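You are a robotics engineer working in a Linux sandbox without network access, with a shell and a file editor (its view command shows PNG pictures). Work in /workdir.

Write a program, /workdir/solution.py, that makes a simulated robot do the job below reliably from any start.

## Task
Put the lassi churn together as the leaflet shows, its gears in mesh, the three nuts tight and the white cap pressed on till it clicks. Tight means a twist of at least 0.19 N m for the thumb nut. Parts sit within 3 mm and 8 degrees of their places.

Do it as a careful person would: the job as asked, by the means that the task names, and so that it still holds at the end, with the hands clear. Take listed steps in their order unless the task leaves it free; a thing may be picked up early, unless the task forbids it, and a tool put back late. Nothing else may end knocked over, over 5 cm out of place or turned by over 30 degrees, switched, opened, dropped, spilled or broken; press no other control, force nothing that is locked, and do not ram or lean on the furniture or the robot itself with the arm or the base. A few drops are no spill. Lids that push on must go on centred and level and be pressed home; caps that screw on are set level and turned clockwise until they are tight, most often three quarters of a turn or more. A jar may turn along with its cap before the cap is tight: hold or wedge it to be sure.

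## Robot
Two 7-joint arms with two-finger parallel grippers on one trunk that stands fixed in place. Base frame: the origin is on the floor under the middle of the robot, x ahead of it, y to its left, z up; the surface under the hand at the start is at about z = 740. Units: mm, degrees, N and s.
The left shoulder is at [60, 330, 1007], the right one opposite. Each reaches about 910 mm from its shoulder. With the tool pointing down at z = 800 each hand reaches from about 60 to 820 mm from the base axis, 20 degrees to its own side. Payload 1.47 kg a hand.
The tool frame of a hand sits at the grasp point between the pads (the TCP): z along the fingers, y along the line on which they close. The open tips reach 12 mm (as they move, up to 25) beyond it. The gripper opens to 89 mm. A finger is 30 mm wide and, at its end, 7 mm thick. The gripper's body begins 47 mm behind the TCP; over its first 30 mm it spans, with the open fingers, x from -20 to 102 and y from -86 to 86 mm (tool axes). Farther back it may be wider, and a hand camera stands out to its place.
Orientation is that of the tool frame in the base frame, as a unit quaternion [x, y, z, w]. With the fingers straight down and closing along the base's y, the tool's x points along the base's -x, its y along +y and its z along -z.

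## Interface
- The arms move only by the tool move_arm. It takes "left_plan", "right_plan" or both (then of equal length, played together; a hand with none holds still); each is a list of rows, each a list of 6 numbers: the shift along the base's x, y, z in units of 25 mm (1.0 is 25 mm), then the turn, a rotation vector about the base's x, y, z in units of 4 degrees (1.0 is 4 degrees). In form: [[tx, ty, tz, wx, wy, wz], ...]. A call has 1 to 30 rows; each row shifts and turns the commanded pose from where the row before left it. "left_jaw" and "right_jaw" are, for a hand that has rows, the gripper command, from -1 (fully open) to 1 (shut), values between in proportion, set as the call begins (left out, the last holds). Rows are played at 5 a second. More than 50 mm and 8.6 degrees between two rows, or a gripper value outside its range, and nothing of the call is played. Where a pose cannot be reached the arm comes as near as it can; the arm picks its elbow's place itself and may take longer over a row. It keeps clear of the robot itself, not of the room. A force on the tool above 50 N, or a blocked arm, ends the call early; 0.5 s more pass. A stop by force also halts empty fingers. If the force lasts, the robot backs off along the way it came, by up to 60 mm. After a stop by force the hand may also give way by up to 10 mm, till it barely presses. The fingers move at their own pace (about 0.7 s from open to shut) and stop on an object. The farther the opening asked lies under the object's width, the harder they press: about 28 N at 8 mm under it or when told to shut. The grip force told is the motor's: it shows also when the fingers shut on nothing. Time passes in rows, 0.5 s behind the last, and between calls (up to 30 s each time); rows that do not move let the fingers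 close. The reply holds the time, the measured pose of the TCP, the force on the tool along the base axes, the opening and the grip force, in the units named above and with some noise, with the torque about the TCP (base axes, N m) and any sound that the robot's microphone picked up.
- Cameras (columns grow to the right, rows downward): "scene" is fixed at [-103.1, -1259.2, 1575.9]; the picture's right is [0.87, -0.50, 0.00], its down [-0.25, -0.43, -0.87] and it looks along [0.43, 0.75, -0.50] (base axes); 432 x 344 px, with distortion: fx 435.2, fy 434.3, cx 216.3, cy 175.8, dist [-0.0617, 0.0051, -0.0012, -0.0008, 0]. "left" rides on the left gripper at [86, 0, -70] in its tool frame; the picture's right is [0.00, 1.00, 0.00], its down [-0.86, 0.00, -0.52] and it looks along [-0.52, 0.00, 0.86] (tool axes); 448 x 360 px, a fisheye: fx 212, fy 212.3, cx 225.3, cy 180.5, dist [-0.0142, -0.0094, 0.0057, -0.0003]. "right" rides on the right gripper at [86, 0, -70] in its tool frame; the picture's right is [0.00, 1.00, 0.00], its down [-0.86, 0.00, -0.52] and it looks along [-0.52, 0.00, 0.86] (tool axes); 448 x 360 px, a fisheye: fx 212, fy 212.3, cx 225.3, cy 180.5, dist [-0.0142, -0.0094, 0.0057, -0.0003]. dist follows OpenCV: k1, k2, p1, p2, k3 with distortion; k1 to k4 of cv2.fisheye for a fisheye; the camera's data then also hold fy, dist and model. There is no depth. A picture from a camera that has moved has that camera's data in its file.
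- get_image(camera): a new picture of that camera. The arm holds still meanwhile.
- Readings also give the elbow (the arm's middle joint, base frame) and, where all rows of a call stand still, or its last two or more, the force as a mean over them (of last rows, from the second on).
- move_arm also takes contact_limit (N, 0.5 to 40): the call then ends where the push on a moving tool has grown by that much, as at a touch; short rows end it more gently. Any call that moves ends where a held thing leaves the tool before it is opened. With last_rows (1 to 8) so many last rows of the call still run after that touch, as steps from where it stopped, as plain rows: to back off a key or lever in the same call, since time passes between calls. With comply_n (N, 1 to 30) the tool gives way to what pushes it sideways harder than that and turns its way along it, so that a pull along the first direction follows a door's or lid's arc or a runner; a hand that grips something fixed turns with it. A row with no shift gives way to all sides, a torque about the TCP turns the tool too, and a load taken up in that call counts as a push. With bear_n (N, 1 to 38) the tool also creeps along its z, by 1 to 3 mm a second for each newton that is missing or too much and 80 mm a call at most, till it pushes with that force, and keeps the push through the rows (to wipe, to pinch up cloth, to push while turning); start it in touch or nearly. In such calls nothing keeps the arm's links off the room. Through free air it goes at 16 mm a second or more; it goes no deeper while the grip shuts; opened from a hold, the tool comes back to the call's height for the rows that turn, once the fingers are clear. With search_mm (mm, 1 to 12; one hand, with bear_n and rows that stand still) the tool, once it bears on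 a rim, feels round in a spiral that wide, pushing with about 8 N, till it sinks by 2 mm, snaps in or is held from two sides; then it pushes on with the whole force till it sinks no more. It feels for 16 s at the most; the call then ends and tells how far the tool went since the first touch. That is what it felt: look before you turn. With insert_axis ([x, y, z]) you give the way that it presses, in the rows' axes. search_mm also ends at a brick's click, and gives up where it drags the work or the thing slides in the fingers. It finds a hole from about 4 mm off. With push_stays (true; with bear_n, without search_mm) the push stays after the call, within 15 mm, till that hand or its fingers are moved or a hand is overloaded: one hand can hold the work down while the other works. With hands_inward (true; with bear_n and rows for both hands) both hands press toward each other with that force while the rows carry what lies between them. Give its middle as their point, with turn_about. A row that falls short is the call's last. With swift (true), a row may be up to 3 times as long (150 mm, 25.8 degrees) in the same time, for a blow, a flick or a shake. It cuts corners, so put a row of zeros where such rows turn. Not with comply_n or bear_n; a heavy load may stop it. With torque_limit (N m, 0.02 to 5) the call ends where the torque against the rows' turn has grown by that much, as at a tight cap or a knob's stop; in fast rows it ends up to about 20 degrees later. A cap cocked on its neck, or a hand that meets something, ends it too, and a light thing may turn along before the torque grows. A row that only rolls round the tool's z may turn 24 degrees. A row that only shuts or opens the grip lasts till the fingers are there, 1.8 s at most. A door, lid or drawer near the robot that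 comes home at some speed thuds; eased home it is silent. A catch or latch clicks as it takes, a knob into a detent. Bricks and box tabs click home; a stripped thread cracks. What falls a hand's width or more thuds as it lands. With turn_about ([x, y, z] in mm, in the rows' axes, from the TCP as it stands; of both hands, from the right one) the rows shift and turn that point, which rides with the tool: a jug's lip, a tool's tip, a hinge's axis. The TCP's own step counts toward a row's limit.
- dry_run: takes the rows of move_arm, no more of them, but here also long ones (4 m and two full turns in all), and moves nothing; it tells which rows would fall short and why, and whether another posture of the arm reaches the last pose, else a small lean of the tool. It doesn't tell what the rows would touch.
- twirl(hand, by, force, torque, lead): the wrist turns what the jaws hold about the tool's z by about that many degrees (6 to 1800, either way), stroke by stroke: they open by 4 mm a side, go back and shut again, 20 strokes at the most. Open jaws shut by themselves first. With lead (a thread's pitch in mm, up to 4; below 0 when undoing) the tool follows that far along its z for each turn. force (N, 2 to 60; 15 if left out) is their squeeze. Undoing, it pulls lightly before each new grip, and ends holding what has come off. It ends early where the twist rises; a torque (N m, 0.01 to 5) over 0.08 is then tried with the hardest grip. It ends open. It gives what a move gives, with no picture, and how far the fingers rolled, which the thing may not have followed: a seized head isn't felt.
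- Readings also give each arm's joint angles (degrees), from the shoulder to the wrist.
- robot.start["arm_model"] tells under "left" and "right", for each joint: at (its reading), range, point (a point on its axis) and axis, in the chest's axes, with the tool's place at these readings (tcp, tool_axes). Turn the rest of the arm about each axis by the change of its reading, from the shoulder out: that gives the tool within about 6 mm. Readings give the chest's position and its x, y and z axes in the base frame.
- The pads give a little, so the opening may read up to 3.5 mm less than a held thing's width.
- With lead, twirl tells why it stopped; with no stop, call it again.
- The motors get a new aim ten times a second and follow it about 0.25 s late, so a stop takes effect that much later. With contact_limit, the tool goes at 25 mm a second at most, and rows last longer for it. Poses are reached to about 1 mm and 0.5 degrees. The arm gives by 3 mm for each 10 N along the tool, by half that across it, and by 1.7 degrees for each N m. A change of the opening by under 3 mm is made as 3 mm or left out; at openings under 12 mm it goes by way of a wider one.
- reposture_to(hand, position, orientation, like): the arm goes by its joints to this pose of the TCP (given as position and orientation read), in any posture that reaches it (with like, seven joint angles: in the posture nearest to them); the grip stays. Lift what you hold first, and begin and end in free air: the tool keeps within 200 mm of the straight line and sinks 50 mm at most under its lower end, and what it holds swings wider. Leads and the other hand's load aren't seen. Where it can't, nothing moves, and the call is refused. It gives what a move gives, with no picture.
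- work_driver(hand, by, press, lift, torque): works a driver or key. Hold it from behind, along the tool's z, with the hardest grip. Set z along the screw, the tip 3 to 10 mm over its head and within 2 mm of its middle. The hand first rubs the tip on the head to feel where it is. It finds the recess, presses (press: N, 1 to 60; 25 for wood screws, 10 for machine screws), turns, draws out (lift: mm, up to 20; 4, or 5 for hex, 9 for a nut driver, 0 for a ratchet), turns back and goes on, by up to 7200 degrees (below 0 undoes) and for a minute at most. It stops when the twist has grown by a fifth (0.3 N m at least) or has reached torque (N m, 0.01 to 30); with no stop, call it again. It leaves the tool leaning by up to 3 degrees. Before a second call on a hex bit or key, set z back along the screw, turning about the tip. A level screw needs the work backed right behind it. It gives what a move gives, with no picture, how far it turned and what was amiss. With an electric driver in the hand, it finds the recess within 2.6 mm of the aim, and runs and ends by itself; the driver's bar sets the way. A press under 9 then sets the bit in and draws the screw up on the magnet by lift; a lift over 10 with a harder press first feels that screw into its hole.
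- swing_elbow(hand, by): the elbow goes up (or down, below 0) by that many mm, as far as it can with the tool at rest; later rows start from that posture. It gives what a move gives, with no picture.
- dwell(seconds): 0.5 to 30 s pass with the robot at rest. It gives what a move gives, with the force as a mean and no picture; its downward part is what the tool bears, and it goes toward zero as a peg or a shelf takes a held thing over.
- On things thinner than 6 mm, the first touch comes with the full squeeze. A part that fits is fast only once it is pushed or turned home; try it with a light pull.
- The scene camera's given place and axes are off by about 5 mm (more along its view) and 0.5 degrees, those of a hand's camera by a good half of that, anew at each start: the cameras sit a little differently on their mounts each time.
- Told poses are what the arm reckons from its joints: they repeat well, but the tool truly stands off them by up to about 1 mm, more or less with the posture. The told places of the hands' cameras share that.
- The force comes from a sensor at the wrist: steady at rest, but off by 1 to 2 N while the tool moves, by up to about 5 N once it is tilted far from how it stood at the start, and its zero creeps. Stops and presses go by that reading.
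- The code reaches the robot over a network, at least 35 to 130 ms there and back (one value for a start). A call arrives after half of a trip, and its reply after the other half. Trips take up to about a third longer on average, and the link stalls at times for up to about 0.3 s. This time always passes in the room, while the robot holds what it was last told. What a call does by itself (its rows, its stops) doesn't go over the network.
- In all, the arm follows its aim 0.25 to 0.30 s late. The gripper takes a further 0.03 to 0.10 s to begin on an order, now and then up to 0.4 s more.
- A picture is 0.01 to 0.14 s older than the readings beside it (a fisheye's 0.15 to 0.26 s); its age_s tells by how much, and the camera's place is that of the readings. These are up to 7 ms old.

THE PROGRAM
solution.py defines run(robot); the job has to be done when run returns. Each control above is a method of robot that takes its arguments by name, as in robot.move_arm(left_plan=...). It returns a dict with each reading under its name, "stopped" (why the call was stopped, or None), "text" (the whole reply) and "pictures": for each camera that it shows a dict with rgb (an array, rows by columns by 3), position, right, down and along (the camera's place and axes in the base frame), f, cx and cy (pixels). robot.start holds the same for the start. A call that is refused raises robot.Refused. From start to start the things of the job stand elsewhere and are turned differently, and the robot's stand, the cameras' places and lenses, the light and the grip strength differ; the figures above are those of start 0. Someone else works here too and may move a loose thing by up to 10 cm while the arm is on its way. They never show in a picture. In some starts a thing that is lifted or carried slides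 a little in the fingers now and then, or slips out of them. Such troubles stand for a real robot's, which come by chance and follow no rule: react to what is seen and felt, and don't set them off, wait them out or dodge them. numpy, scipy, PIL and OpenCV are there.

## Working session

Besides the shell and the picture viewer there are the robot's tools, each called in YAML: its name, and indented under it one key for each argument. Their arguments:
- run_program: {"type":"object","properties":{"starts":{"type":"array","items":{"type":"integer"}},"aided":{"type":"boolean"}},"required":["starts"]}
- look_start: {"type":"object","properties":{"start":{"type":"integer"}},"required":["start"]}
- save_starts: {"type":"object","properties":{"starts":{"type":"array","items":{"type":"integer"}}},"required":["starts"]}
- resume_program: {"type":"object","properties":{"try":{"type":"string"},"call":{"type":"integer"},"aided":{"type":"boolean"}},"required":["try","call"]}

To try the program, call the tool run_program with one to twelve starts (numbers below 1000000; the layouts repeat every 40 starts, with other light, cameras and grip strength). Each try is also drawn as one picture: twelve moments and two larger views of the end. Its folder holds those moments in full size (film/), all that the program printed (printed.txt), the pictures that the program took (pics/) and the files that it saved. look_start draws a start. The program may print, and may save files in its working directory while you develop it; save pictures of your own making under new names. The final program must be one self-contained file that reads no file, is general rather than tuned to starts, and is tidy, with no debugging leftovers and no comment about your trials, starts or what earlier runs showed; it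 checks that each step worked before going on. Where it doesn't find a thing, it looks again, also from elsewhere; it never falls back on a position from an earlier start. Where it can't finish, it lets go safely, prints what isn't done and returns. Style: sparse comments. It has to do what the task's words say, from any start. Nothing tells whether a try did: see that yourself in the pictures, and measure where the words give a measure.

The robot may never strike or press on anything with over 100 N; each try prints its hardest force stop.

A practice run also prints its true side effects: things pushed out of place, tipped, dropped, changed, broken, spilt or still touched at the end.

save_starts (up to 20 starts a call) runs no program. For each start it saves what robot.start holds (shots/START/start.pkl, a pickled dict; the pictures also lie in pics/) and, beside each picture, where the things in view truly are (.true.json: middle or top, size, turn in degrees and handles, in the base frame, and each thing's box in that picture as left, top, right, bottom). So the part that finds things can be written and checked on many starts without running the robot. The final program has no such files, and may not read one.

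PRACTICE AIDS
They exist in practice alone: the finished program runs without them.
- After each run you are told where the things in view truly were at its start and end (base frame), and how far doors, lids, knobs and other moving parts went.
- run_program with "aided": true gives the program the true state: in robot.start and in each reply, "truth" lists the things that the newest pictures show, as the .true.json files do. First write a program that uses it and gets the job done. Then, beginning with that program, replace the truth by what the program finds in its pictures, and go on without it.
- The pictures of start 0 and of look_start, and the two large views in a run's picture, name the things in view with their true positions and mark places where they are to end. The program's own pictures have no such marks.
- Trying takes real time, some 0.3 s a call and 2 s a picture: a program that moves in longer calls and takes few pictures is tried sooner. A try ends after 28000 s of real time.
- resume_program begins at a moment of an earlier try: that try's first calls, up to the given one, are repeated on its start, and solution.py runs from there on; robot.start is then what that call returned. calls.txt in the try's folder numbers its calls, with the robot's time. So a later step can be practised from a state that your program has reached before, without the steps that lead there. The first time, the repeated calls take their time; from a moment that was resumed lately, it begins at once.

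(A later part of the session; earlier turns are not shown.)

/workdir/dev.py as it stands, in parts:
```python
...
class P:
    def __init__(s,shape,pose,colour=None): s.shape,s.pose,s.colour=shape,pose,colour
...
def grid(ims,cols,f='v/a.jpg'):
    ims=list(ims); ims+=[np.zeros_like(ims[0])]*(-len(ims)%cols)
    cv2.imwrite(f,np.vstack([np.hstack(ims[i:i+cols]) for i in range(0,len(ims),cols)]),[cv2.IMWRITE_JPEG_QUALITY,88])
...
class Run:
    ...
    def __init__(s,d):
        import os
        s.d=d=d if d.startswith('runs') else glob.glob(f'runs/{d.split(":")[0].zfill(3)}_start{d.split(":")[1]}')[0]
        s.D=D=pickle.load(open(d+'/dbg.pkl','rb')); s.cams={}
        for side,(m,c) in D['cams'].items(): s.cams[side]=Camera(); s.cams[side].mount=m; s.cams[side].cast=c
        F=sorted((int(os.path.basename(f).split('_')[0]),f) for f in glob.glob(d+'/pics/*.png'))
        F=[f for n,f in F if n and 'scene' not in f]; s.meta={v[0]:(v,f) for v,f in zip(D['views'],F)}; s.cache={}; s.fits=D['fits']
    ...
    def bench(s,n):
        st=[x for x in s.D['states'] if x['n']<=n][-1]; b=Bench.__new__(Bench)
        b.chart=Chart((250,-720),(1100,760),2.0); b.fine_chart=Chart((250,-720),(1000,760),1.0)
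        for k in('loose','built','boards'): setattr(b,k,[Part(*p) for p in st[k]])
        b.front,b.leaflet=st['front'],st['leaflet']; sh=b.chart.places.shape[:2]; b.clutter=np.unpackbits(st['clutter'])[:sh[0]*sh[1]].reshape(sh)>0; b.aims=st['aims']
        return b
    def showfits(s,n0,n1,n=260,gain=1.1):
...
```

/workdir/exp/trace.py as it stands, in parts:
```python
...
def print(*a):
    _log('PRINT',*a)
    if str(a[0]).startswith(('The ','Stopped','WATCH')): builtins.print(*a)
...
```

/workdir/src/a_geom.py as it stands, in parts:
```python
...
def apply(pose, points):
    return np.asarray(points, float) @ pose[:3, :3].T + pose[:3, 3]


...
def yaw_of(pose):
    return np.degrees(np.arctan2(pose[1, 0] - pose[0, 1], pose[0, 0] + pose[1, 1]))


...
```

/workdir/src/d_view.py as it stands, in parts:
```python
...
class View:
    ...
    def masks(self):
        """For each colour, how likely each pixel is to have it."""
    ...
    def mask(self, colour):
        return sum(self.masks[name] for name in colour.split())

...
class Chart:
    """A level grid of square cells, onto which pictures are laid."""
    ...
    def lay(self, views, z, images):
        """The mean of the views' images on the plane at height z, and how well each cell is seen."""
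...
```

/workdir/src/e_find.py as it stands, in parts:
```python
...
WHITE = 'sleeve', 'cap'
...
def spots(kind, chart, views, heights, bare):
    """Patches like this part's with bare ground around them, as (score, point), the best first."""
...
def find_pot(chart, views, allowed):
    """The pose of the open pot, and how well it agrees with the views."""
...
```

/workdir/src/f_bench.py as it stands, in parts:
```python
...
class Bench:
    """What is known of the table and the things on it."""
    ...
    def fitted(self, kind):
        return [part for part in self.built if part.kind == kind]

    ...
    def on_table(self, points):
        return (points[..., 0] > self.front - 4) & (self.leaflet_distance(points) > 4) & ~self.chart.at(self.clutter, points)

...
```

run_program:
  starts: [32,42,44,45,47,49,53,58]
  aided: true

```text
start 32: the program ran to its end; ended at 986 s after 690 calls; force stops 0; side effects: none; picture: runs/020_start32/film.png
truly, at the start (base frame, mm): churn pot middle [597.0, -2.0, 788.0], turned -90.0 degrees; whisk shaft middle [660.0, -170.0, 801.0], turned -90.0 degrees; whisk star middle [731.0, -275.0, 747.0], turned 44.0 degrees; whisk star middle [735.0, -386.0, 747.0], turned 145.0 degrees; whisk sleeve middle [394.0, -230.0, 758.0], turned -9.0 degrees; gear deck middle [601.0, 314.0, 772.0], turned -91.0 degrees; small gear middle [500.0, -168.0, 757.0], turned 83.0 degrees; middle gear middle [580.0, -250.0, 757.0], turned -90.0 degrees; large gear middle [573.0, -319.0, 776.0], turned -86.0 degrees; cover spacer middle [481.0, -244.0, 758.0], turned 23.0 degrees; cover spacer middle [510.0, -379.0, 758.0], turned 82.0 degrees; cover spacer middle [403.0, -380.0, 758.0], turned 90.0 degrees; gear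 cover middle [398.0, 340.0, 765.0], turned -120.0 degrees; churn crank middle [413.0, 56.0, 756.0], turned 83.0 degrees; thumb nut middle [386.0, -120.0, 749.0], turned -72.0 degrees; thumb nut middle [448.0, -127.0, 757.0], turned -116.0 degrees
truly, at the end (base frame, mm): churn pot middle [598.0, -2.0, 788.0], turned -90.0 degrees; gear deck middle [597.0, -2.0, 841.0], turned -90.0 degrees; small gear middle [597.0, -2.0, 837.0], turned -178.0 degrees; middle gear middle [626.0, -19.0, 837.0], turned -40.0 degrees; large gear middle [597.0, -54.0, 856.0], turned -99.0 degrees; cover spacer middle [627.0, 32.0, 838.0], turned 31.0 degrees; cover spacer middle [645.0, -62.0, 838.0], turned 32.0 degrees; cover spacer middle [545.0, -22.0, 838.0], turned 87.0 degrees; gear cover middle [468.0, 275.0, 758.0], turned -119.0 degrees; churn crank middle [413.0, 56.0, 756.0], turned 83.0 degrees; thumb nut middle [386.0, -120.0, 749.0], turned -72.0 degrees; thumb nut middle [448.0, -127.0, 757.0], turned -116.0 degrees; thumb nut middle [452.0, -407.0, 757.0], turned 67.0 degrees; crank cap middle [472.0, -318.0, 758.0], turned 166.0 degrees; deck board middle [529.0, 315.0, 749.0], turned -91.0 degrees; gear board middle [545.0, -270.0, 756.0], turned -90.0 degrees
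Stopped: the cover could not be fitted. Not fitted: cover, nut, nut, nut, crank, cap.

start 42: the program ran to its end; ended at 1216 s after 783 calls; force stops 0; side effects: none; picture: runs/020_start42/film.png
truly, at the start (base frame, mm): churn pot middle [557.0, 55.0, 788.0], turned -95.0 degrees; whisk shaft middle [610.0, -120.0, 801.0], turned -90.0 degrees; whisk star middle [692.0, -207.0, 747.0], turned -159.0 degrees; whisk star middle [684.0, -293.0, 747.0], turned 3.0 degrees; whisk sleeve middle [411.0, -153.0, 758.0], turned -50.0 degrees; gear deck middle [558.0, 402.0, 772.0], turned -94.0 degrees; small gear middle [529.0, -244.0, 757.0], turned 138.0 degrees; middle gear middle [367.0, -217.0, 757.0], turned -42.0 degrees; large gear middle [500.0, -336.0, 776.0], turned -3.0 degrees; cover spacer middle [485.0, -130.0, 758.0], turned -123.0 degrees; cover spacer middle [351.0, -283.0, 758.0], turned -32.0 degrees; cover spacer middle [654.0, -379.0, 747.0], turned -177.0 degrees; gear cover middle [401.0, 487.0, 766.0], turned -94.0 degrees; churn crank middle [372.0, 160.0, 756.0], turned -149.0 degrees; thumb nut middle [358.0, -115.0, 757.0], turned -177.0 degrees; thumb nut middle [328.0, -332.0, 751.0], turned -122.0 degrees
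truly, at the end (base frame, mm): churn pot middle [558.0, 55.0, 788.0], turned -96.0 degrees; gear deck middle [559.0, 55.0, 841.0], turned -96.0 degrees; small gear middle [559.0, 55.0, 837.0], turned 174.0 degrees; middle gear middle [586.0, 36.0, 837.0], turned -14.0 degrees; large gear middle [554.0, 4.0, 856.0], turned -4.0 degrees; cover spacer middle [592.0, 86.0, 838.0], turned -132.0 degrees; cover spacer middle [601.0, -9.0, 838.0], turned -52.0 degrees; gear cover middle [555.0, 42.0, 854.0], turned -96.0 degrees; churn crank middle [519.0, 7.0, 881.0], turned 175.0 degrees; thumb nut middle [601.0, -9.0, 857.0], turned 169.0 degrees; thumb nut middle [505.0, 40.0, 857.0], turned -149.0 degrees; thumb nut middle [592.0, 86.0, 857.0], turned 131.0 degrees; crank cap middle [554.0, 4.0, 883.0], turned -128.0 degrees; deck board middle [486.0, 407.0, 749.0], turned -94.0 degrees; gear board middle [495.0, -220.0, 756.0], turned -90.0 degrees
The churn is put together.

start 44: the program ran to its end; ended at 1512 s after 900 calls; force stops 0; side effects: none; picture: runs/020_start44/film.png
truly, at the start (base frame, mm): churn pot middle [684.0, 72.0, 788.0], turned -89.0 degrees; whisk shaft middle [760.0, -120.0, 801.0], turned -90.0 degrees; whisk star middle [832.0, -221.0, 752.0], turned -115.0 degrees; whisk star middle [759.0, -331.0, 757.0], turned -134.0 degrees; whisk sleeve middle [685.0, -97.0, 758.0], turned 136.0 degrees; gear deck middle [725.0, 411.0, 772.0], turned 179.0 degrees; small gear middle [643.0, -219.0, 757.0], turned -23.0 degrees; middle gear middle [605.0, -359.0, 757.0], turned 9.0 degrees; large gear middle [675.0, -300.0, 776.0], turned -90.0 degrees; cover spacer middle [538.0, -161.0, 758.0], turned -155.0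 degrees; cover spacer middle [529.0, -79.0, 758.0], turned -100.0 degrees; cover spacer middle [520.0, -233.0, 758.0], turned 161.0 degrees; gear cover middle [511.0, 490.0, 763.0], turned 87.0 degrees; churn crank middle [533.0, 23.0, 756.0], turned -16.0 degrees; thumb nut middle [475.0, -263.0, 749.0], turned 136.0 degrees; thumb nut middle [492.0, -140.0, 757.0], turned -50.0 degrees
truly, at the end (base frame, mm): churn pot middle [600.0, 13.0, 788.0], turned -92.0 degrees; gear deck middle [600.0, 12.0, 841.0], turned -92.0 degrees; small gear middle [600.0, 13.0, 837.0], turned 0.0 degrees; middle gear middle [629.0, -5.0, 837.0], turned 79.0 degrees; large gear middle [599.0, -39.0, 856.0], turned -103.0 degrees; cover spacer middle [631.0, 45.0, 838.0], turned -154.0 degrees; cover spacer middle [547.0, -6.0, 838.0], turned -84.0 degrees; cover spacer middle [646.0, -49.0, 838.0], turned 165.0 degrees; gear cover middle [598.0, -1.0, 854.0], turned -92.0 degrees; churn crank middle [565.0, -31.0, 881.0], turned 167.0 degrees; thumb nut middle [548.0, -6.0, 857.0], turned 144.0 degrees; thumb nut middle [646.0, -49.0, 857.0], turned -62.0 degrees; thumb nut middle [631.0, 45.0, 857.0], turned 88.0 degrees; crank cap middle [599.0, -39.0, 883.0], turned -97.0 degrees; gear board middle [645.0, -220.0, 756.0], turned -90.0 degrees; churn leaflet middle [957.0, 76.0, 873.0], turned -98.0 degrees
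The churn is put together.

start 45: the program ran to its end; ended at 730 s after 507 calls; force stops 0; side effects: none; picture: runs/020_start45/film.png
truly, at the start (base frame, mm): churn pot middle [633.0, 18.0, 788.0], turned -86.0 degrees; whisk shaft middle [710.0, -170.0, 801.0], turned -90.0 degrees; whisk star middle [779.0, -259.0, 752.0], turned 78.0 degrees; whisk star middle [786.0, -363.0, 747.0], turned 116.0 degrees; whisk sleeve middle [642.0, -170.0, 758.0], turned -62.0 degrees; gear deck middle [672.0, 290.0, 772.0], turned -90.0 degrees; small gear middle [510.0, -260.0, 757.0], turned -112.0 degrees; middle gear middle [424.0, -224.0, 754.0], turned 146.0 degrees; large gear middle [701.0, -408.0, 776.0], turned -6.0 degrees; cover spacer middle [506.0, -371.0, 758.0], turned 118.0 degrees; cover spacer middle [557.0, -407.0, 758.0], turned 14.0 degrees; cover spacer middle [645.0, -115.0, 748.0], turned -137.0 degrees; gear cover middle [462.0, 433.0, 760.0], turned -78.0 degrees; churn crank middle [480.0, 194.0, 768.0], turned 24.0 degrees; thumb nut middle [583.0, -214.0, 757.0], turned -1.0 degrees; thumb nut middle [408.0, -324.0, 747.0], turned 168.0 degrees
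truly, at the end (base frame, mm): churn pot middle [606.0, 7.0, 788.0], turned -83.0 degrees; whisk shaft middle [606.0, 7.0, 795.0], turned -88.0 degrees; whisk star middle [606.0, 7.0, 777.0], turned 88.0 degrees; whisk star middle [617.0, -41.0, 752.0], turned 180.0 degrees; whisk sleeve middle [606.0, 7.0, 792.0], turned -69.0 degrees; gear deck middle [672.0, 290.0, 772.0], turned -90.0 degrees; small gear middle [510.0, -260.0, 757.0], turned -112.0 degrees; middle gear middle [424.0, -224.0, 754.0], turned 146.0 degrees; large gear middle [701.0, -408.0, 776.0], turned -6.0 degrees; cover spacer middle [506.0, -371.0, 758.0], turned 118.0 degrees; cover spacer middle [557.0, -407.0, 758.0], turned 14.0 degrees; gear cover middle [462.0, 433.0, 760.0], turned -78.0 degrees; churn crank middle [480.0, 194.0, 768.0], turned 24.0 degrees; thumb nut middle [583.0, -214.0, 757.0], turned -1.0 degrees; thumb nut middle [408.0, -324.0, 747.0], turned 168.0 degrees; thumb nut middle [538.0, -186.0, 757.0], turned 1.0 degrees
Stopped: the star could not be fitted. Not fitted: star, deck, small gear, middle gear, large gear, spacer, spacer, spacer, cover, nut, nut, nut, crank, cap.

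start 47: the program ran to its end; ended at 622 s after 398 calls; force stops 0; side effects: roti cloth was pushed out of place; picture: runs/020_start47/film.png
truly, at the start (base frame, mm): churn pot middle [611.0, 63.0, 788.0], turned -94.0 degrees; whisk shaft middle [660.0, -120.0, 801.0], turned -90.0 degrees; whisk star middle [690.0, -228.0, 757.0], turned -31.0 degrees; whisk star middle [741.0, -341.0, 747.0], turned 48.0 degrees; whisk sleeve middle [452.0, -52.0, 750.0], turned -9.0 degrees; gear deck middle [676.0, 423.0, 772.0], turned -51.0 degrees; small gear middle [386.0, -245.0, 757.0], turned 140.0 degrees; middle gear middle [410.0, -328.0, 757.0], turned -103.0 degrees; large gear middle [584.0, -250.0, 776.0], turned 92.0 degrees; cover spacer middle [455.0, -108.0, 758.0], turned 169.0 degrees; cover spacer middle [370.0, -152.0, 747.0], turned -111.0 degrees; cover spacer middle [563.0, -113.0, 758.0], turned -10.0 degrees; gear cover middle [423.0, 291.0, 761.0], turned 17.0 degrees; churn crank middle [454.0, 48.0, 756.0], turned 51.0 degrees; thumb nut middle [519.0, -81.0, 757.0], turned 52.0 degrees; thumb nut middle [482.0, -332.0, 757.0], turned 103.0 degrees
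truly, at the end (base frame, mm): churn pot middle [589.0, 28.0, 789.0], turned -88.0 degrees; whisk shaft middle [589.0, 28.0, 795.0], turned -97.0 degrees; whisk star middle [588.0, 28.0, 777.0], turned -7.0 degrees; whisk star middle [741.0, -341.0, 747.0], turned 48.0 degrees; whisk sleeve middle [452.0, -52.0, 750.0], turned -9.0 degrees; gear deck middle [676.0, 423.0, 772.0], turned -51.0 degrees; small gear middle [386.0, -245.0, 757.0], turned 140.0 degrees; middle gear middle [410.0, -328.0, 757.0], turned -103.0 degrees; large gear middle [584.0, -250.0, 776.0], turned 92.0 degrees; cover spacer middle [455.0, -108.0, 758.0], turned 169.0 degrees; cover spacer middle [370.0, -152.0, 747.0], turned -111.0 degrees; cover spacer middle [563.0, -113.0, 758.0], turned -10.0 degrees; gear cover middle [423.0, 291.0, 761.0], turned 17.0 degrees; churn crank middle [454.0, 48.0, 756.0], turned 51.0 degrees; thumb nut middle [519.0, -81.0, 757.0], turned 52.0 degrees; thumb nut middle [482.0, -332.0, 757.0], turned 103.0 degrees
Stopped: the sleeve could not be fitted. Not fitted: sleeve, star, deck, small gear, middle gear, large gear, spacer, spacer, spacer, cover, nut, nut, nut, crank, cap.

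start 49: the program ran to its end; ended at 359 s after 281 calls; force stops 2, the hardest at 50 N; side effects: none; picture: runs/020_start49/film.png
truly, at the start (base frame, mm): churn pot middle [618.0, -30.0, 788.0], turned -9.0 degrees; whisk shaft middle [760.0, -220.0, 801.0], turned -90.0 degrees; whisk star middle [795.0, -312.0, 757.0], turned -148.0 degrees; whisk star middle [749.0, -429.0, 757.0], turned -173.0 degrees; whisk sleeve middle [493.0, -211.0, 758.0], turned -179.0 degrees; gear deck middle [705.0, 267.0, 772.0], turned -90.0 degrees; small gear middle [699.0, -253.0, 757.0], turned -66.0 degrees; middle gear middle [579.0, -200.0, 757.0], turned 145.0 degrees; large gear middle [506.0, -438.0, 776.0], turned -41.0 degrees; cover spacer middle [699.0, -364.0, 758.0], turned -133.0 degrees; cover spacer middle [603.0, -298.0, 758.0], turned 144.0 degrees; cover spacer middle [688.0, -418.0, 758.0], turned 29.0 degrees; gear cover middle [492.0, 314.0, 766.0], turned -65.0 degrees; churn crank middle [547.0, 140.0, 767.0], turned -25.0 degrees; thumb nut middle [481.0, -164.0, 747.0], turned -107.0 degrees; thumb nut middle [650.0, -428.0, 757.0], turned -83.0 degrees
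truly, at the end (base frame, mm): churn pot middle [618.0, -30.0, 789.0], turned -9.0 degrees; whisk shaft middle [760.0, -220.0, 801.0], turned -90.0 degrees; whisk star middle [795.0, -312.0, 757.0], turned -148.0 degrees; whisk star middle [749.0, -429.0, 757.0], turned -173.0 degrees; whisk sleeve middle [493.0, -211.0, 758.0], turned -179.0 degrees; gear deck middle [705.0, 267.0, 772.0], turned -90.0 degrees; small gear middle [699.0, -253.0, 757.0], turned -66.0 degrees; middle gear middle [579.0, -200.0, 757.0], turned 145.0 degrees; large gear middle [506.0, -438.0, 776.0], turned -41.0 degrees; cover spacer middle [699.0, -364.0, 758.0], turned -133.0 degrees; cover spacer middle [603.0, -298.0, 758.0], turned 144.0 degrees; cover spacer middle [688.0, -418.0, 758.0], turned 29.0 degrees; gear cover middle [492.0, 314.0, 766.0], turned -65.0 degrees; churn crank middle [547.0, 140.0, 767.0], turned -25.0 degrees; thumb nut middle [481.0, -164.0, 747.0], turned -107.0 degrees; thumb nut middle [650.0, -428.0, 757.0], turned -83.0 degrees
Stopped: the shaft could not be fitted. Not fitted: shaft, star, sleeve, star, deck, small gear, middle gear, large gear, spacer, spacer, spacer, cover, nut, nut, nut, crank, cap.

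start 53: the program ran to its end; ended at 54 s after 40 calls; force stops 0; side effects: none; picture: runs/020_start53/film.png
truly, at the start (base frame, mm): churn pot middle [543.0, 60.0, 788.0], turned -89.0 degrees; whisk shaft middle [610.0, -120.0, 801.0], turned -90.0 degrees; whisk star middle [680.0, -253.0, 752.0], turned -161.0 degrees; whisk star middle [609.0, -344.0, 757.0], turned -73.0 degrees; whisk sleeve middle [364.0, -253.0, 758.0], turned 62.0 degrees; gear deck middle [549.0, 402.0, 772.0], turned -101.0 degrees; small gear middle [361.0, -64.0, 753.0], turned 103.0 degrees; middle gear middle [512.0, -207.0, 757.0], turned 3.0 degrees; large gear middle [523.0, -126.0, 776.0], turned 97.0 degrees; cover spacer middle [469.0, -124.0, 758.0], turned -86.0 degrees; cover spacer middle [344.0, -167.0, 758.0], turned -91.0 degrees; cover spacer middle [325.0, -125.0, 748.0], turned -81.0 degrees; gear cover middle [340.0, 458.0, 763.0], turned -38.0 degrees; churn crank middle [369.0, 142.0, 751.0], turned 10.0 degrees; thumb nut middle [425.0, -291.0, 757.0], turned 100.0 degrees; thumb nut middle [329.0, -354.0, 751.0], turned -72.0 degrees
truly, at the end (base frame, mm): churn pot middle [543.0, 60.0, 788.0], turned -89.0 degrees; whisk shaft middle [610.0, -120.0, 801.0], turned -90.0 degrees; whisk star middle [680.0, -253.0, 752.0], turned -161.0 degrees; whisk star middle [609.0, -344.0, 757.0], turned -73.0 degrees; whisk sleeve middle [364.0, -253.0, 758.0], turned 62.0 degrees; gear deck middle [549.0, 402.0, 772.0], turned -101.0 degrees; small gear middle [361.0, -64.0, 753.0], turned 103.0 degrees; middle gear middle [512.0, -207.0, 757.0], turned 3.0 degrees; large gear middle [523.0, -126.0, 776.0], turned 97.0 degrees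; cover spacer middle [469.0, -124.0, 758.0], turned -86.0 degrees; cover spacer middle [344.0, -167.0, 758.0], turned -91.0 degrees; cover spacer middle [325.0, -125.0, 748.0], turned -81.0 degrees; gear cover middle [340.0, 458.0, 763.0], turned -38.0 degrees; churn crank middle [369.0, 142.0, 751.0], turned 10.0 degrees; thumb nut middle [425.0, -291.0, 757.0], turned 100.0 degrees; thumb nut middle [329.0, -354.0, 751.0], turned -72.0 degrees
Stopped: the pot is not to be seen. Not fitted: shaft, star, sleeve, star, deck, small gear, middle gear, large gear, spacer, spacer, spacer, cover, nut, nut, nut, crank, cap.

start 58: the program ran to its end; ended at 1115 s after 333 calls; force stops 0; side effects: none; picture: runs/020_start58/film.png
truly, at the start (base frame, mm): churn pot middle [669.0, 162.0, 788.0], turned -90.0 degrees; whisk shaft middle [760.0, -20.0, 801.0], turned -90.0 degrees; whisk star middle [821.0, -118.0, 753.0], turned -78.0 degrees; whisk star middle [823.0, -211.0, 753.0], turned 47.0 degrees; whisk sleeve middle [533.0, 8.0, 758.0], turned -82.0 degrees; gear deck middle [732.0, 500.0, 772.0], turned 92.0 degrees; small gear middle [645.0, -3.0, 757.0], turned -141.0 degrees; middle gear middle [687.0, -73.0, 757.0], turned 119.0 degrees; large gear middle [676.0, -166.0, 776.0], turned -92.0 degrees; cover spacer middle [503.0, -167.0, 758.0], turned 170.0 degrees; cover spacer middle [551.0, -131.0, 758.0], turned 85.0 degrees; cover spacer middle [496.0, -68.0, 758.0], turned -89.0 degrees; gear cover middle [537.0, 495.0, 766.0], turned 179.0 degrees; churn crank middle [575.0, 339.0, 767.0], turned -66.0 degrees; thumb nut middle [477.0, -5.0, 751.0], turned -30.0 degrees; thumb nut middle [557.0, -31.0, 757.0], turned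 -4.0 degrees
truly, at the end (base frame, mm): churn pot middle [561.0, 117.0, 789.0], turned -89.0 degrees; whisk shaft middle [760.0, -20.0, 801.0], turned -90.0 degrees; whisk star middle [821.0, -118.0, 753.0], turned -78.0 degrees; whisk star middle [823.0, -211.0, 753.0], turned 47.0 degrees; whisk sleeve middle [533.0, 8.0, 758.0], turned -82.0 degrees; gear deck middle [732.0, 500.0, 772.0], turned 92.0 degrees; small gear middle [645.0, -3.0, 757.0], turned -141.0 degrees; middle gear middle [687.0, -73.0, 757.0], turned 119.0 degrees; large gear middle [676.0, -166.0, 776.0], turned -92.0 degrees; cover spacer middle [503.0, -167.0, 758.0], turned 170.0 degrees; cover spacer middle [551.0, -131.0, 758.0], turned 85.0 degrees; cover spacer middle [496.0, -68.0, 758.0], turned -89.0 degrees; gear cover middle [537.0, 495.0, 766.0], turned 179.0 degrees; churn crank middle [575.0, 339.0, 767.0], turned -66.0 degrees; thumb nut middle [477.0, -5.0, 751.0], turned -30.0 degrees; thumb nut middle [557.0, -31.0, 757.0], turned -4.0 degrees
Stopped: the shaft could not be fitted. Not fitted: shaft, star, sleeve, star, deck, small gear, middle gear, large gear, spacer, spacer, spacer, cover, nut, nut, nut, crank, cap.
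```

```bash
cd /workdir; cat > tr.sh <<'E'
#!/bin/bash
# tr.sh RUN : troubles per start
for d in runs/$(printf %03d $1)_start*; do echo "== ${d##*start} $(grep 'END real' $d/trace.txt | awk '{print $2"s sim",$5"s real"}')"; grep -E 'PRINT|REFUSED|Error|force on|blocked|thud' $d/trace.txt | sed -E 's/^ *([0-9]+) +[0-9]+ +(PRINT )?/\1 /' | awk '{n=$1;$1="";if($0==p){c++}else{if(p!="")print "  "f p (c>1?" x"c:"");p=$0;c=1;f=n}}END{print "  "f p (c>1?" x"c:"")}' | cut -c1-150 | sed 's/Not fitted.*//' ; done
E
chmod +x tr.sh; ./tr.sh 20
```

```text
== 32 986s sim 1076s real
  690 cover: the cover is not to be seen x16
  690 Stopped: the cover could not be fitted. 
== 42 1216s sim 2495s real
  348 spacer: the spacer is no longer where it was
  781 The churn is put together.
== 44 1512s sim 3167s real
  899 The churn is put together.
  900 the right arm was held up on its way
== 45 730s sim 762s real
  215 star: the star slipped out of the fingers x2
  507 star: the star is not to be seen x14
  507 Stopped: the star could not be fitted. 
== 47 622s sim 991s real
  158 sleeve: the fingers missed the sleeve x6
  271 sleeve: there is no way to take the sleeve
  286 sleeve: the fingers missed the sleeve x3
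  325 sleeve: there is no way to take the sleeve x2
  348 sleeve: the fingers missed the sleeve x4
  396 Stopped: the sleeve could not be fitted. 
== 49 359s sim 331s real
  53 > move_arm {'contact_limit': 3} stops so far: 1, the hardest at 50 N | stopped in row 3 (right hand): the force on the tool passed its limit at 5
  55 shaft: the fingers do not get round the pot x5
  128 > move_arm {'contact_limit': 3} stops so far: 2, the hardest at 50 N | stopped in row 3 (right hand): the force on the tool passed its limit at 
  130 shaft: the fingers do not get round the pot x11
  279 Stopped: the shaft could not be fitted. 
== 53 54s sim 63s real
  40 Stopped: the pot is not to be seen. 
== 58 1115s sim 1232s real
  79 shaft: the pot cannot be drawn nearer x15
  331 Stopped: the shaft could not be fitted. 
```

```bash
cd /workdir && head -16 runs/020_start49/trace.txt | cut -c1-330; echo; head -24 runs/020_start58/trace.txt | cut -c1-200; echo; sed -n '/== cover/,$p' runs/020_start32/trace.txt | head -8 | cut -c1-300
```

```text
   0     0  begin None
  40    54  begin => [('pot', [618.0, -32.0]), ('shaft', [760.0, -222.0]), ('deck', [704.0, 266.0]), ('cover', [490.0, 314.0]), ('star', [748.0, -430.0]), ('star', [794.0, -314.0]), ('small gear', [698.0, -256.0]), ('middle gear', [580.0, -202.0]), ('large gear', [506.0, -440.0]), ('spacer', [688.0, -420.0]), ('spacer', [604.0, 
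  40    54  see_through ======== shaft real 90
  40    54   draw_pot 698.9664081096549
  47    80    refit => pot [44, 47] d[ 0.5  1.6 -2.   0.   0.1 -0.2] s0.41 ERR[ 0.8 -0.7 -1.5] y0.3 T0
  47    80    take right pot [539.2 -39.5 832.6] h96 t0 hold [77.3 20.7 92.6] h-75 t0 w4 o20
  51    86     refit => pot [51] d[-0.9  1.  -0.1  0.1  0.1  0.1] s0.36 ERR[-0.1  0.2  0.4] y0.4 T0
  53    89        > move_arm {'contact_limit': 3} stops so far: 1, the hardest at 50 N | stopped in row 3 (right hand): the force on the tool passed its limit at 50 N (the readings are from after the stop)
  54    90     lower => 17.9 at [539.4 -38.7 850.4] h96 t0 F[-0.6 -0.4  0.4]
  55    90       > move_arm {} stops so far: 1, the hardest at 50 N
  55    90   PRINT shaft: the fingers do not get round the pot
  55    90   draw_pot 698.7792833207493
  56    92      > move_arm {} stops so far: 1, the hardest at 50 N
  57    94      > move_arm {'right_jaw': -1.0} stops so far: 1, the hardest at 50 N
  58    95      > move_arm {} stops so far: 1, the hardest at 50 N
  60    97      > move_arm {} stops so far: 1, the hardest at 50 N

   0     0  begin None
  40    49  begin => [('pot', [669.0, 163.0]), ('shaft', [762.0, -20.0]), ('deck', [732.0, 502.0]), ('cover', [537.0, 497.0]), ('star', [826.0, -116.0]), ('star', [828.0, -210.0]), ('small gear', [646
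  40    49  see_through ======== shaft real 78
  40    49   draw_pot 827.8509028876493
  47    76    refit => pot [44, 47] d[-0.7 -0.1 -1.3  0.   0.  -0.2] s0.47 ERR[-0.7  0.6 -0.8] y0.5 T0
  47    76    take left pot [588.3 162.  832.6] h-90 t0 hold [ -0.  -80.   92.6] h-0 t0 w4 o20
  51    82     refit => pot [51] d[ 1.  -1.  -0.  -0.  -0.1  0.1] s0.35 ERR[ 0.3 -0.4  0.5] y0.6 T0
  53    84     lower => 0.3 at [589.5 160.  832.7] h-90 t0 F[ 0.2 -0.4  0.3]
  54    86    take => w4.4 F[-0.3 -0.3  0.5]
  64   103    refit => pot [61, 64] d[ 0.2  1.3 -1.1 -0.   0.   0.1] s0.47 ERR[-0.   0.  -1.6] y-0.4 T0
  64   103   draw_pot => [561. 117. 740.] y-89.4 t0.0
  64   103   draw_pot 716.1887353692803
  70   109    refit => pot [67, 70] d[-0.1  0.1 -0.9 -0.1 -0.   0.2] s0.47 ERR[-0.1  0.1 -1.4] y-0.2 T0
  79   144    refit => pot [76, 79] d[ 0.5 -1.  -0.9 -0.   0.   0.2] s0.49 ERR[ 0.4 -0.9 -1.4] y-0.0 T0
  79   144   PRINT shaft: the pot cannot be drawn nearer
  79   144   draw_pot 715.8528190860275
  88   176    refit => pot [85, 88] d[-0.3  1.  -1.  -0.  -0.  -0.3] s0.48 ERR[ 0.1  0.2 -1.5] y-0.3 T0
  97   214    refit => pot [94, 97] d[ 0.3 -0.6 -0.9 -0.1  0.1  0.2] s0.47 ERR[ 0.5 -0.4 -1.4] y-0.1 T0
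  97   214   PRINT shaft: the pot cannot be drawn nearer
  97   214   draw_pot 716.1525682078741
 106   246    refit => pot [103, 106] d[-0.5  0.5 -1.1 -0.  -0.  -0.2] s0.47 ERR[-0.1  0.1 -1.6] y-0.3 T0
 115   284    refit => pot [112, 115] d[ 0.4 -0.8 -0.9 -0.1  0.1  0.3] s0.47 ERR[ 0.4 -0.7 -1.4] y-0.1 T0
 115   284   PRINT shaft: the pot cannot be drawn nearer
 115   284   draw_pot 715.8691514938533

 400   582  see_through ======== cover real 721
 410   598    refit => cover [407, 410] d[-0.2 -4.9 -0.1  0.9  1.5 -0.5] s0.11 ERR[-69.3  60.8   5.3] y-1.1 T0
 410   598    survey 
 450   642    survey => [('nut', [453.0, -406.0]), ('nut', [450.0, -128.0]), ('nut', [386.0, -120.0]), ('crank', [414.0, 54.0]), ('cover', [830.0, -572.0]), ('sleeve', [474.0, -320.0])]
 458   661    refit => cover [455, 458] d[-4.2  0.  -1.2 -1.   3.5  0.6] s0.17 ERR[ 357.9 -846.8   -5. ] y31.8 T0
 458   661    survey 
 498   709    survey => [('nut', [453.0, -406.0]), ('nut', [450.0, -128.0]), ('nut', [386.0, -120.0]), ('crank', [414.0, 54.0]), ('cover', [753.0, -542.0]), ('sleeve', [474.0, -320.0])]
 506   727    refit => cover [503, 506] d[ 5.3  0.7  0.8  1.  -1.  -2.5] s0.22 ERR[ 289.7 -817.6    1. ] y-75.0 T0
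```

```bash
cd /workdir && sed -n '3,16p' runs/020_start47/trace.txt | cut -c1-170;  sed -n '/== sleeve/,$p' runs/020_start47/trace.txt | head -24 | cut -c1-170; echo; awk '$1>=190 && $1<=300' runs/020_start45/trace.txt | cut -c1-170
```

```text
  40    53  see_through ======== shaft real 91
  40    53   draw_pot 721.8053074609551
  47    81    refit => pot [44, 47] d[-0.8  0.7 -0.1 -0.   0.1 -0.2] s0.49 ERR[ 0.1 -0.1  0.4] y-0.4 T0
  47    81    take left pot [538.9  28.3 832.6] h-64 t0 hold [ 40.  -69.3  92.6] h30 t0 w4 o20
  51    87     refit => pot [51] d[-0.2 -0.6 -0.1 -0.1  0.  -0.7] s0.36 ERR[-0.2 -0.6  0.4] y-1.1 T0
  53    90     lower => -0.4 at [538.1  29.1 832.1] h-65 t0 F[ 0.  -0.4  0.5]
  54    92    take => w4.4 F[-0.4 -0.6  0.9]
  64   106    refit => pot [61, 64] d[-2.7  5.6 -1.1 -0.1 -0.  -0.5] s0.35 ERR[ 2.8 -2.5 -1.6] y-6.8 T0
  64   106   draw_pot => [591.8  25.5 740. ] y-94.8 t0.0
  75   127    refit => shaft [71, 75] d[ 1.   1.1 -0.1 -0.1  0.  -0.5] s0.57 ERR[ 0.4 -0.3 -1.4] y-0.6 T0
  75   127    refit => shaft [71, 75] d[  1.    1.1  -0.1  -0.   -0.  -17.8] s0.59 ERR[ 0.4 -0.3 -1.3] y0.1 T0
  75   127    refit => shaft [71, 75] d[ 1.   1.   0.2  0.2  0.1 49.2] s0.55 ERR[ 0.5 -0.5 -1.1] y-4.9 T0
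  75   127    refit => shaft [71, 75] d[ 1.   1.1 -0.   0.   0.  34.4] s0.59 ERR[ 0.3 -0.3 -1.2] y-1.7 T0
  75   127    refit => shaft [71, 75] d[ 1.   1.1 -0.  -0.   0.1 16.5] s0.59 ERR[ 0.3 -0.3 -1.3] y-1.5 T0
 132   209  see_through ======== sleeve real 229
 140   220    recognise => sleeve [137, 140] [ 569.2 -159.   750. ] y-0.3 t0.0 s0.62 ERR[ 117.2 -107.     8. ] y0.0 T90
 140   220    recognise => cap [137, 140] [ 568.  -156.9  750. ] y0.2 t0.0 s0.90
 140   220    recognise => spacer [137, 140] [ 562.8 -114.9  750. ] y1.8 t0.0 s1.03 ERR[-0.2 -1.9  0. ] y-0.0 T0
 148   233    recognise => sleeve [145, 148] [ 801.4 -573.1  749.7] y-63.8 t76.7 s0.81 ERR[ 347.7 -528.7    1.5] y-0.0 T90
 148   233    recognise => cap [145, 148] [ 797.2 -572.9  749.9] y-11.7 t72.8 s0.67
 148   233   locate => sleeve real 250
 148   233   take right sleeve [ 789.1 -585.6  774.5] h82 t24 hold [-21.9   5.9  20.1] h165 t80 w22 o38
 153   246    refit => sleeve [153] d[ 0.8  1.1 -0.  -0.   0.   0.6] s0.28 ov0.37 ERR[ 348.6 -527.7    1.5] y-0.0 T90
 155   249    lower => 0.2 at [ 790.2 -584.4  774.7] h83 t24 F[-0.1 -0.3 -0.3]
 158   254   PRINT sleeve: the fingers missed the sleeve
 165   264    recognise => sleeve [162, 165] [ 806.3 -588.7  750.4] y2.1 t46.9 s0.70 ERR[ 353.2 -531.     5.9] y-0.0 T90
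 165   264    recognise => cap [162, 165] [ 807.9 -576.2  753. ] y1.8 t100.4 s0.67
 165   264   locate => sleeve real 301
 165   264   take right sleeve [ 802.6 -578.5  774. ] h93 t27 hold [ -0.  -10.1  24. ] h90 t20 w22 o38
 169   272    refit => sleeve [169] d[ 0.9  3.3  0.   0.   0.  -1.6] s0.30 ov0.34 ERR[ 354.2 -527.6    5.9] y-0.0 T90
 171   275    lower => 0.4 at [ 802.2 -574.5  774.4] h92 t27 F[-0.6 -0.7 -0.1]
 174   280   PRINT sleeve: the fingers missed the sleeve
 181   289    recognise => sleeve [178, 181] [ 802.1 -579.2  754.2] y3.1 t84.5 s0.75 ERR[ 357.8 -529.3    5. ] y0.0 T90
 181   289    recognise => cap [178, 181] [ 806.9 -586.2  740. ] y-0.0 t0.0 s0.60
 181   289   locate => sleeve real 347
 181   289   take right sleeve [ 798.9 -579.6  773.5] h164 t31 hold [-18.8  -5.   17.1] h15 t65 w22 o38
 185   298    refit => sleeve [185] d[ 0.5  0.6  0.   0.   0.  -0.1] s0.36 ov0.25 ERR[ 358.2 -528.7    5. ] y0.0 T90
 187   300    lower => 0.0 at [ 799.8 -579.1  773.5] h164 t31 F[ 0.  -0.3  0. ]

 191   273    lower => 1.4 at [606.6   6.5 811.1] h138 t0 F[0.2 0.  0.8]
 191   273   insert => True
 193   276   confirm 
 195   276    refit => sleeve [195] d[ 0.9 -0.8  0.  -0.   0.   0.1] s0.51 ov0.20 ERR[ 1.1  0.4 -0. ] y0.0 T0
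 195   276  see_through ======== star real 301
 204   289    recognise => star [200, 204] [ 786.4 -361.3  740. ] y26.3 t0.0 s1.17 ERR[0.4 1.7 0. ] y0.3 T0
 204   289   locate => star real 312
 204   289   take right star [ 792.2 -358.5  765.4] h-154 t5 hold [ 6.4 -0.  25.4] h180 t5 w58 o74
 208   295    refit => star [208] d[-0.3  0.2 -0.  -0.  -0.  -0. ] s0.49 ov0.68 ERR[ 0.1  1.9 -0. ] y0.3 T0
 210   298    lower => -0.4 at [ 792.  -358.4  764.9] h-154 t5 F[ 0.  -0.6  0.2]
 211   299   take => w58.1 F[ 0.1 -0.4  0.2]
 212   301   set_down [ 606.  -338.   749.9] y6.3 t0.0 tool [ 612.4 -337.3  775.2] h-174 t5
 215   308      > move_arm {} stopped in row 6 (right hand): the held thing left the tool
 215   308   PRINT star: the star slipped out of the fingers
 222   314    recognise => star [219, 222] [ 605.9 -337.3  750. ] y6.9 t0.0 s0.98 ERR[-0.1  1.7  0. ] y0.9 T0
 222   314   locate => star real 337
 222   314   take right star [ 605.9 -337.3  776.5] h142 t0 hold [ 0.  -0.  26.5] h135 t0 w39 o55
 226   320    refit => star [226] d[ 0.1 -0.5 -0.  -0.  -0.  -0.1] s0.43 ov0.65 ERR[ 0.   1.2 -0. ] y0.8 T0
 228   322    lower => 0.1 at [ 606.  -338.2  776.6] h142 t0 F[ 0.2 -0.7  0.3]
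 229   324   take => w39.1 F[ 0.1 -0.6  0.1]
 238   334   refit => pot [235, 238] d[-0.4 -1.  -0.8 -0.1  0.   0.1] s0.45 ERR[-0.5 -0.7 -1.3] y0.1 T0
 238   334   refit => shaft [235, 238] d[ 0.1 -0.1  0.  -0.5  0.2 -1. ] s0.58 ERR[-0.9  0.3 -0.3] y-1.6 T0
 238   334   refit => HELD star [235, 238] d[ 3.5 -1.   0.1  0.   0.   0.1] s0.32 ERR[ 2.9 -1.4  3.4] y0.1 T0
 240   337   insert [605.9   7.1 800. ] y2.4 t0.0 mouth [0.4 0.4] off [0.6 0.2 0.4]
 242   340    lower => 10.9 at [603.4   8.9 874.1] h137 t0 F[ 0.3 -0.3  0.4]
 246   344    lower => 11.7 at [603.5   8.3 873.9] h143 t0 F[ 0.  -0.4  0. ]
 250   349    lower => 11.8 at [603.7   9.5 874. ] h131 t0 F[ 0.1 -0.3  0.2]
 253   352    lower => -0.7 at [605.    8.7 861.5] h138 t0 F[ 0.2 -0.1  0.1]
 257   358    lower => 13.0 at [604.2   8.4 838. ] h138 t0 F[ 2.8 -1.  -0.7]
 257   358   insert => False
 265   366   refit => pot [262, 265] d[ 0.5  0.3 -1.1 -0.1  0.  -0.3] s0.45 ERR[ 1.  -0.4 -1.6] y-0.2 T0
 265   366   refit => shaft [262, 265] d[ 0.2  0.1 -0.   0.5 -0.   1.4] s0.61 ERR[ 0.7  0.4 -0.3] y1.5 T0
 265   366   refit => HELD star [262, 265] d[-0.1  0.4  0.1 -0.   0.  -0.5] s0.34 ERR[ 3.1 -1.7  3.2] y-0.0 T0
 266   369     > move_arm {} stopped in row 6 (right hand): the held thing left the tool
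 266   369   PRINT star: the star slipped out of the fingers
 277   388    recognise => star [273, 277] [605.8   6.8 769.6] y87.4 t0.0 s0.42 ERR[-0.3 -0.2 -0.4] y-0.6 T0
 277   388    survey 
```

```bash
cd /workdir
cat >> dev.py <<'E'
def mosaic(V,z=750,B=None,extra=()):
    ch=Chart((250,-720),(1100,760),2.0); L,w=ch.lay(V,z,lambda v:[v.rgb[...,k] for k in(2,1,0)]); im=np.ascontiguousarray(np.clip(np.moveaxis(L,0,2)*1.2,0,255).astype(np.uint8))
    if B:
        cv2.drawContours(im,cv2.findContours(np.uint8(B.on_table(ch.places)),cv2.RETR_LIST,cv2.CHAIN_APPROX_NONE)[0],-1,(0,0,255))
    for p in ([*B.loose,*B.built,*B.boards] if B else [])+list(extra):
        q=np.int32((apply(p.pose,p.shape.hull)[:,:2]-ch.low)[:,::-1]/2); cv2.polylines(im,[cv2.convexHull(q)],True,(0,255,255) if p.kind not in WHITE else (255,0,255))
    return im[::-1,::-1]
def survey(R,n0=0): return R[[n for n in R.meta if n>n0][:12]]
E
cat > t1.py <<'E'
from dev import *
R=Run('20:53'); V=survey(R); a=mosaic(V,826)
R=Run('20:47'); b=mosaic(survey(R),750,R.bench(40))
R=Run('20:32'); c=mosaic(survey(R,410),750,R.bench(400)); d=mosaic(survey(R),750,R.bench(40))
grid([a,b,c,d],2)
E
python3 t1.py; tail -22 runs/020_start44/trace.txt | cut -c1-190; grep -h -A4 -B1 twirl runs/020_start4[24]/trace.txt | cut -c1-260
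```

```text
 856  1445   confirm 
 858  1446    refit => crank [858] d[ 1.3 -0.   0.   6.5  0.3 -3.5] s0.58 ERR[ 2.4 -1.5 -4.2] y0.6 T6
 858  1446  see_through ======== cap real 3027
 869  1468    recognise => cap [866, 869] [ 604.  -308.1  750. ] y2.0 t0.0 s0.93
 869  1468   locate => cap real 3042
 869  1468   take right cap [ 604.1 -308.1  777.5] h92 t0 hold [-0.  -0.  27.5] h90 t0 w17.8 o33.8
 873  1474    refit => cap [873] d[ 0.  -0.7  0.   0.   0.   0. ] s0.53 ov0.78
 875  1477    lower => -0.3 at [ 604.  -308.7  777.2] h92 t0 F[-0.4 -0.5  0.4]
 876  1478   take => w17.6 F[-0.3 -0.5  0.6]
 885  1489   refit => deck [881, 885] d[ 0.2 -1.8 -0.7 -0.  -0.1 -3.4] s0.55 ERR[ 0.1 -0.4 -1.7] y0.2 T0
 885  1489   refit => HELD cap [881, 885] d[ 0.7  0.2  0.  -0.  -0.  -0. ] s0.42
 887  1493   insert [598.5 -39.7 874.5] y2.4 t0.0 mouth [0. 0.] off [ 0.3  0.  -0.4]
 889  1496    lower => 0.9 at [598.6 -39.1 903.1] h93 t0 F[-0.5 -0.7  1.8]
 889  1496   insert => True
 895  1506   lower => 1.1 at [598.4 -38.9 915.4] h93 t0 F[-0.7 -0.4  1.6]
 896  1508     > move_arm {'bear_n': 28} heard: snap
 897  1509   confirm 
 899  1510    refit => cap [899] d[ 0.3  0.1  0.  -0.   0.   0. ] s0.89 ov0.40
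 899  1510  PRINT The churn is put together.
 900  1512    > move_arm {} stopped in row 3 (right hand): the held thing left the tool
 900  1512  PRINT the right arm was held up on its way
 900  1512  END real 3167
 706  1093   roll 296 [504.9  40.8 876.9] h-77 t0 F[-1.1  0.6  0.6] w24.4
 707  1101      > twirl {'hand': 'right', 'by': 120, 'force': 60, 'torque': 0.28, 'lead': 1.25} fingers rolled: 120.0 | strokes: 2
 707  1101    twirled None [504.1  40.9 876.9] h163 t0 37.6
 711  1108      > move_arm {'torque_limit': 0.21} stopped in row 3 (right hand): the torque grew by the amount asked
 711  1108    roll 90 [503.9  40.7 876.6] h15 t0 F[ 0.2 -0.1  0.8] w24.4
 712  1111    roll 120 [504.4  40.3 876.3] h-104 t0 F[1.3 0.4 0.8] w24.0
 712  1111   prove_tight => True [504.4  40.3 876.3] h-104 t0
--
 756  1281   roll 295 [545.7  -1.9 882.3] h-167 t0 F[-0.8 -0.8 -1.3] w24.1
 757  1295      > twirl {'hand': 'left', 'by': 120, 'force': 60, 'torque': 0.28, 'lead': 1.25} fingers rolled: 2.0 | strokes: 2 | stopped: the twist at the wrist rose to the torque asked for
 757  1295    twirled the twist at the wrist rose to the torque asked for [546.   -1.  880.9] h-173 t0 36.8
 761  1301      > move_arm {'torque_limit': 0.21} stopped in row 2 (left hand): the torque grew by the amount asked
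 761  1301    roll 90 [546.2  -1.  880.7] h-50 t0 F[-0.6 -0.2 -1.2] w24.4
 762  1304    roll 120 [546.4  -1.4 880.3] h-170 t0 F[-0.8 -0.3 -1. ] w24.4
 762  1304   prove_tight => True [546.4  -1.4 880.3] h-170 t0
```

View /workdir/v/a.jpg

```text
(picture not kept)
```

```bash
cd /workdir && cat > t1.py <<'E'
from dev import *
import dev
R=Run('20:53'); V=survey(R)
ch=Chart((250,-720),(1100,760),2.0); print(find_pot(ch,V,lambda p:p[...,0]<690))
B=Bench.__new__(Bench)
try: B.__init__(V)
except Mishap: print(B.front,B.leaflet[:2,3],yaw_of(B.leaflet))
(bare,),seen=ch.lay(V,741,lambda v:[v.mask('table wood blend')]); g=lambda a:np.dstack([np.uint8(np.clip(a,0,1)*255)]*3)[::-1,::-1]
a=g(bare)
R=Run('20:47'); V=survey(R); L,_=ch.lay(V,750,lambda v:[v.masks[c] for c in('steel','cream','white')]); b=np.uint8(np.moveaxis(L,0,2)*255)[::-1,::-1]
(bare,),seen=ch.lay(V,750,lambda v:[v.mask('table wood blend')]); c=g(bare)
print([(round(s,2),p[:2].tolist()) for s,p in spots('sleeve',ch,V,(748,758),ndimage.uniform_filter(bare,29))])
R=Run('20:32'); V=survey(R,410); L,_=ch.lay(V,750,lambda v:[v.mask(c) for c in('glass steel white','table','wood')]); d=np.uint8(np.moveaxis(L,0,2)*255)[::-1,::-1]
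grid([a,b,c,d],2)
E
python3 t1.py
```

```text
(array([[ -0.01,  -1.  ,   0.  , 542.03],
       [  1.  ,  -0.01,   0.  ,  59.59],
       [  0.  ,   0.  ,   1.  , 740.  ],
       [  0.  ,   0.  ,   0.  ,   1.  ]]), 0.4227386011384584)
296.0 [498.  -8.] 0.0
[(np.float32(0.51), [798.0, -582.0]), (0.51, [568.0, -156.0]), (0.45, [452.0, -54.0]), (np.float32(0.41), [846.0, -532.0]), (np.float32(0.28), [744.0, -458.0]), (np.float32(0.27), [720.0, -484.0]), (np.float32(0.24), [344.0, -590.0]), (np.float32(0.23), [820.0, -412.0]), (np.float32(0.22), [342.0, -440.0]), (np.float32(0.22), [342.0, -570.0]), (np.float32(0.21), [342.0, -292.0]), (np.float32(0.19), [846.0, -442.0]), (np.float32(0.18), [344.0, -130.0]), (np.float32(0.16), [930.0, 0.0]), (np.float32(0.16), [736.0, -550.0]), (np.float32(0.14), [926.0, 146.0])]
```

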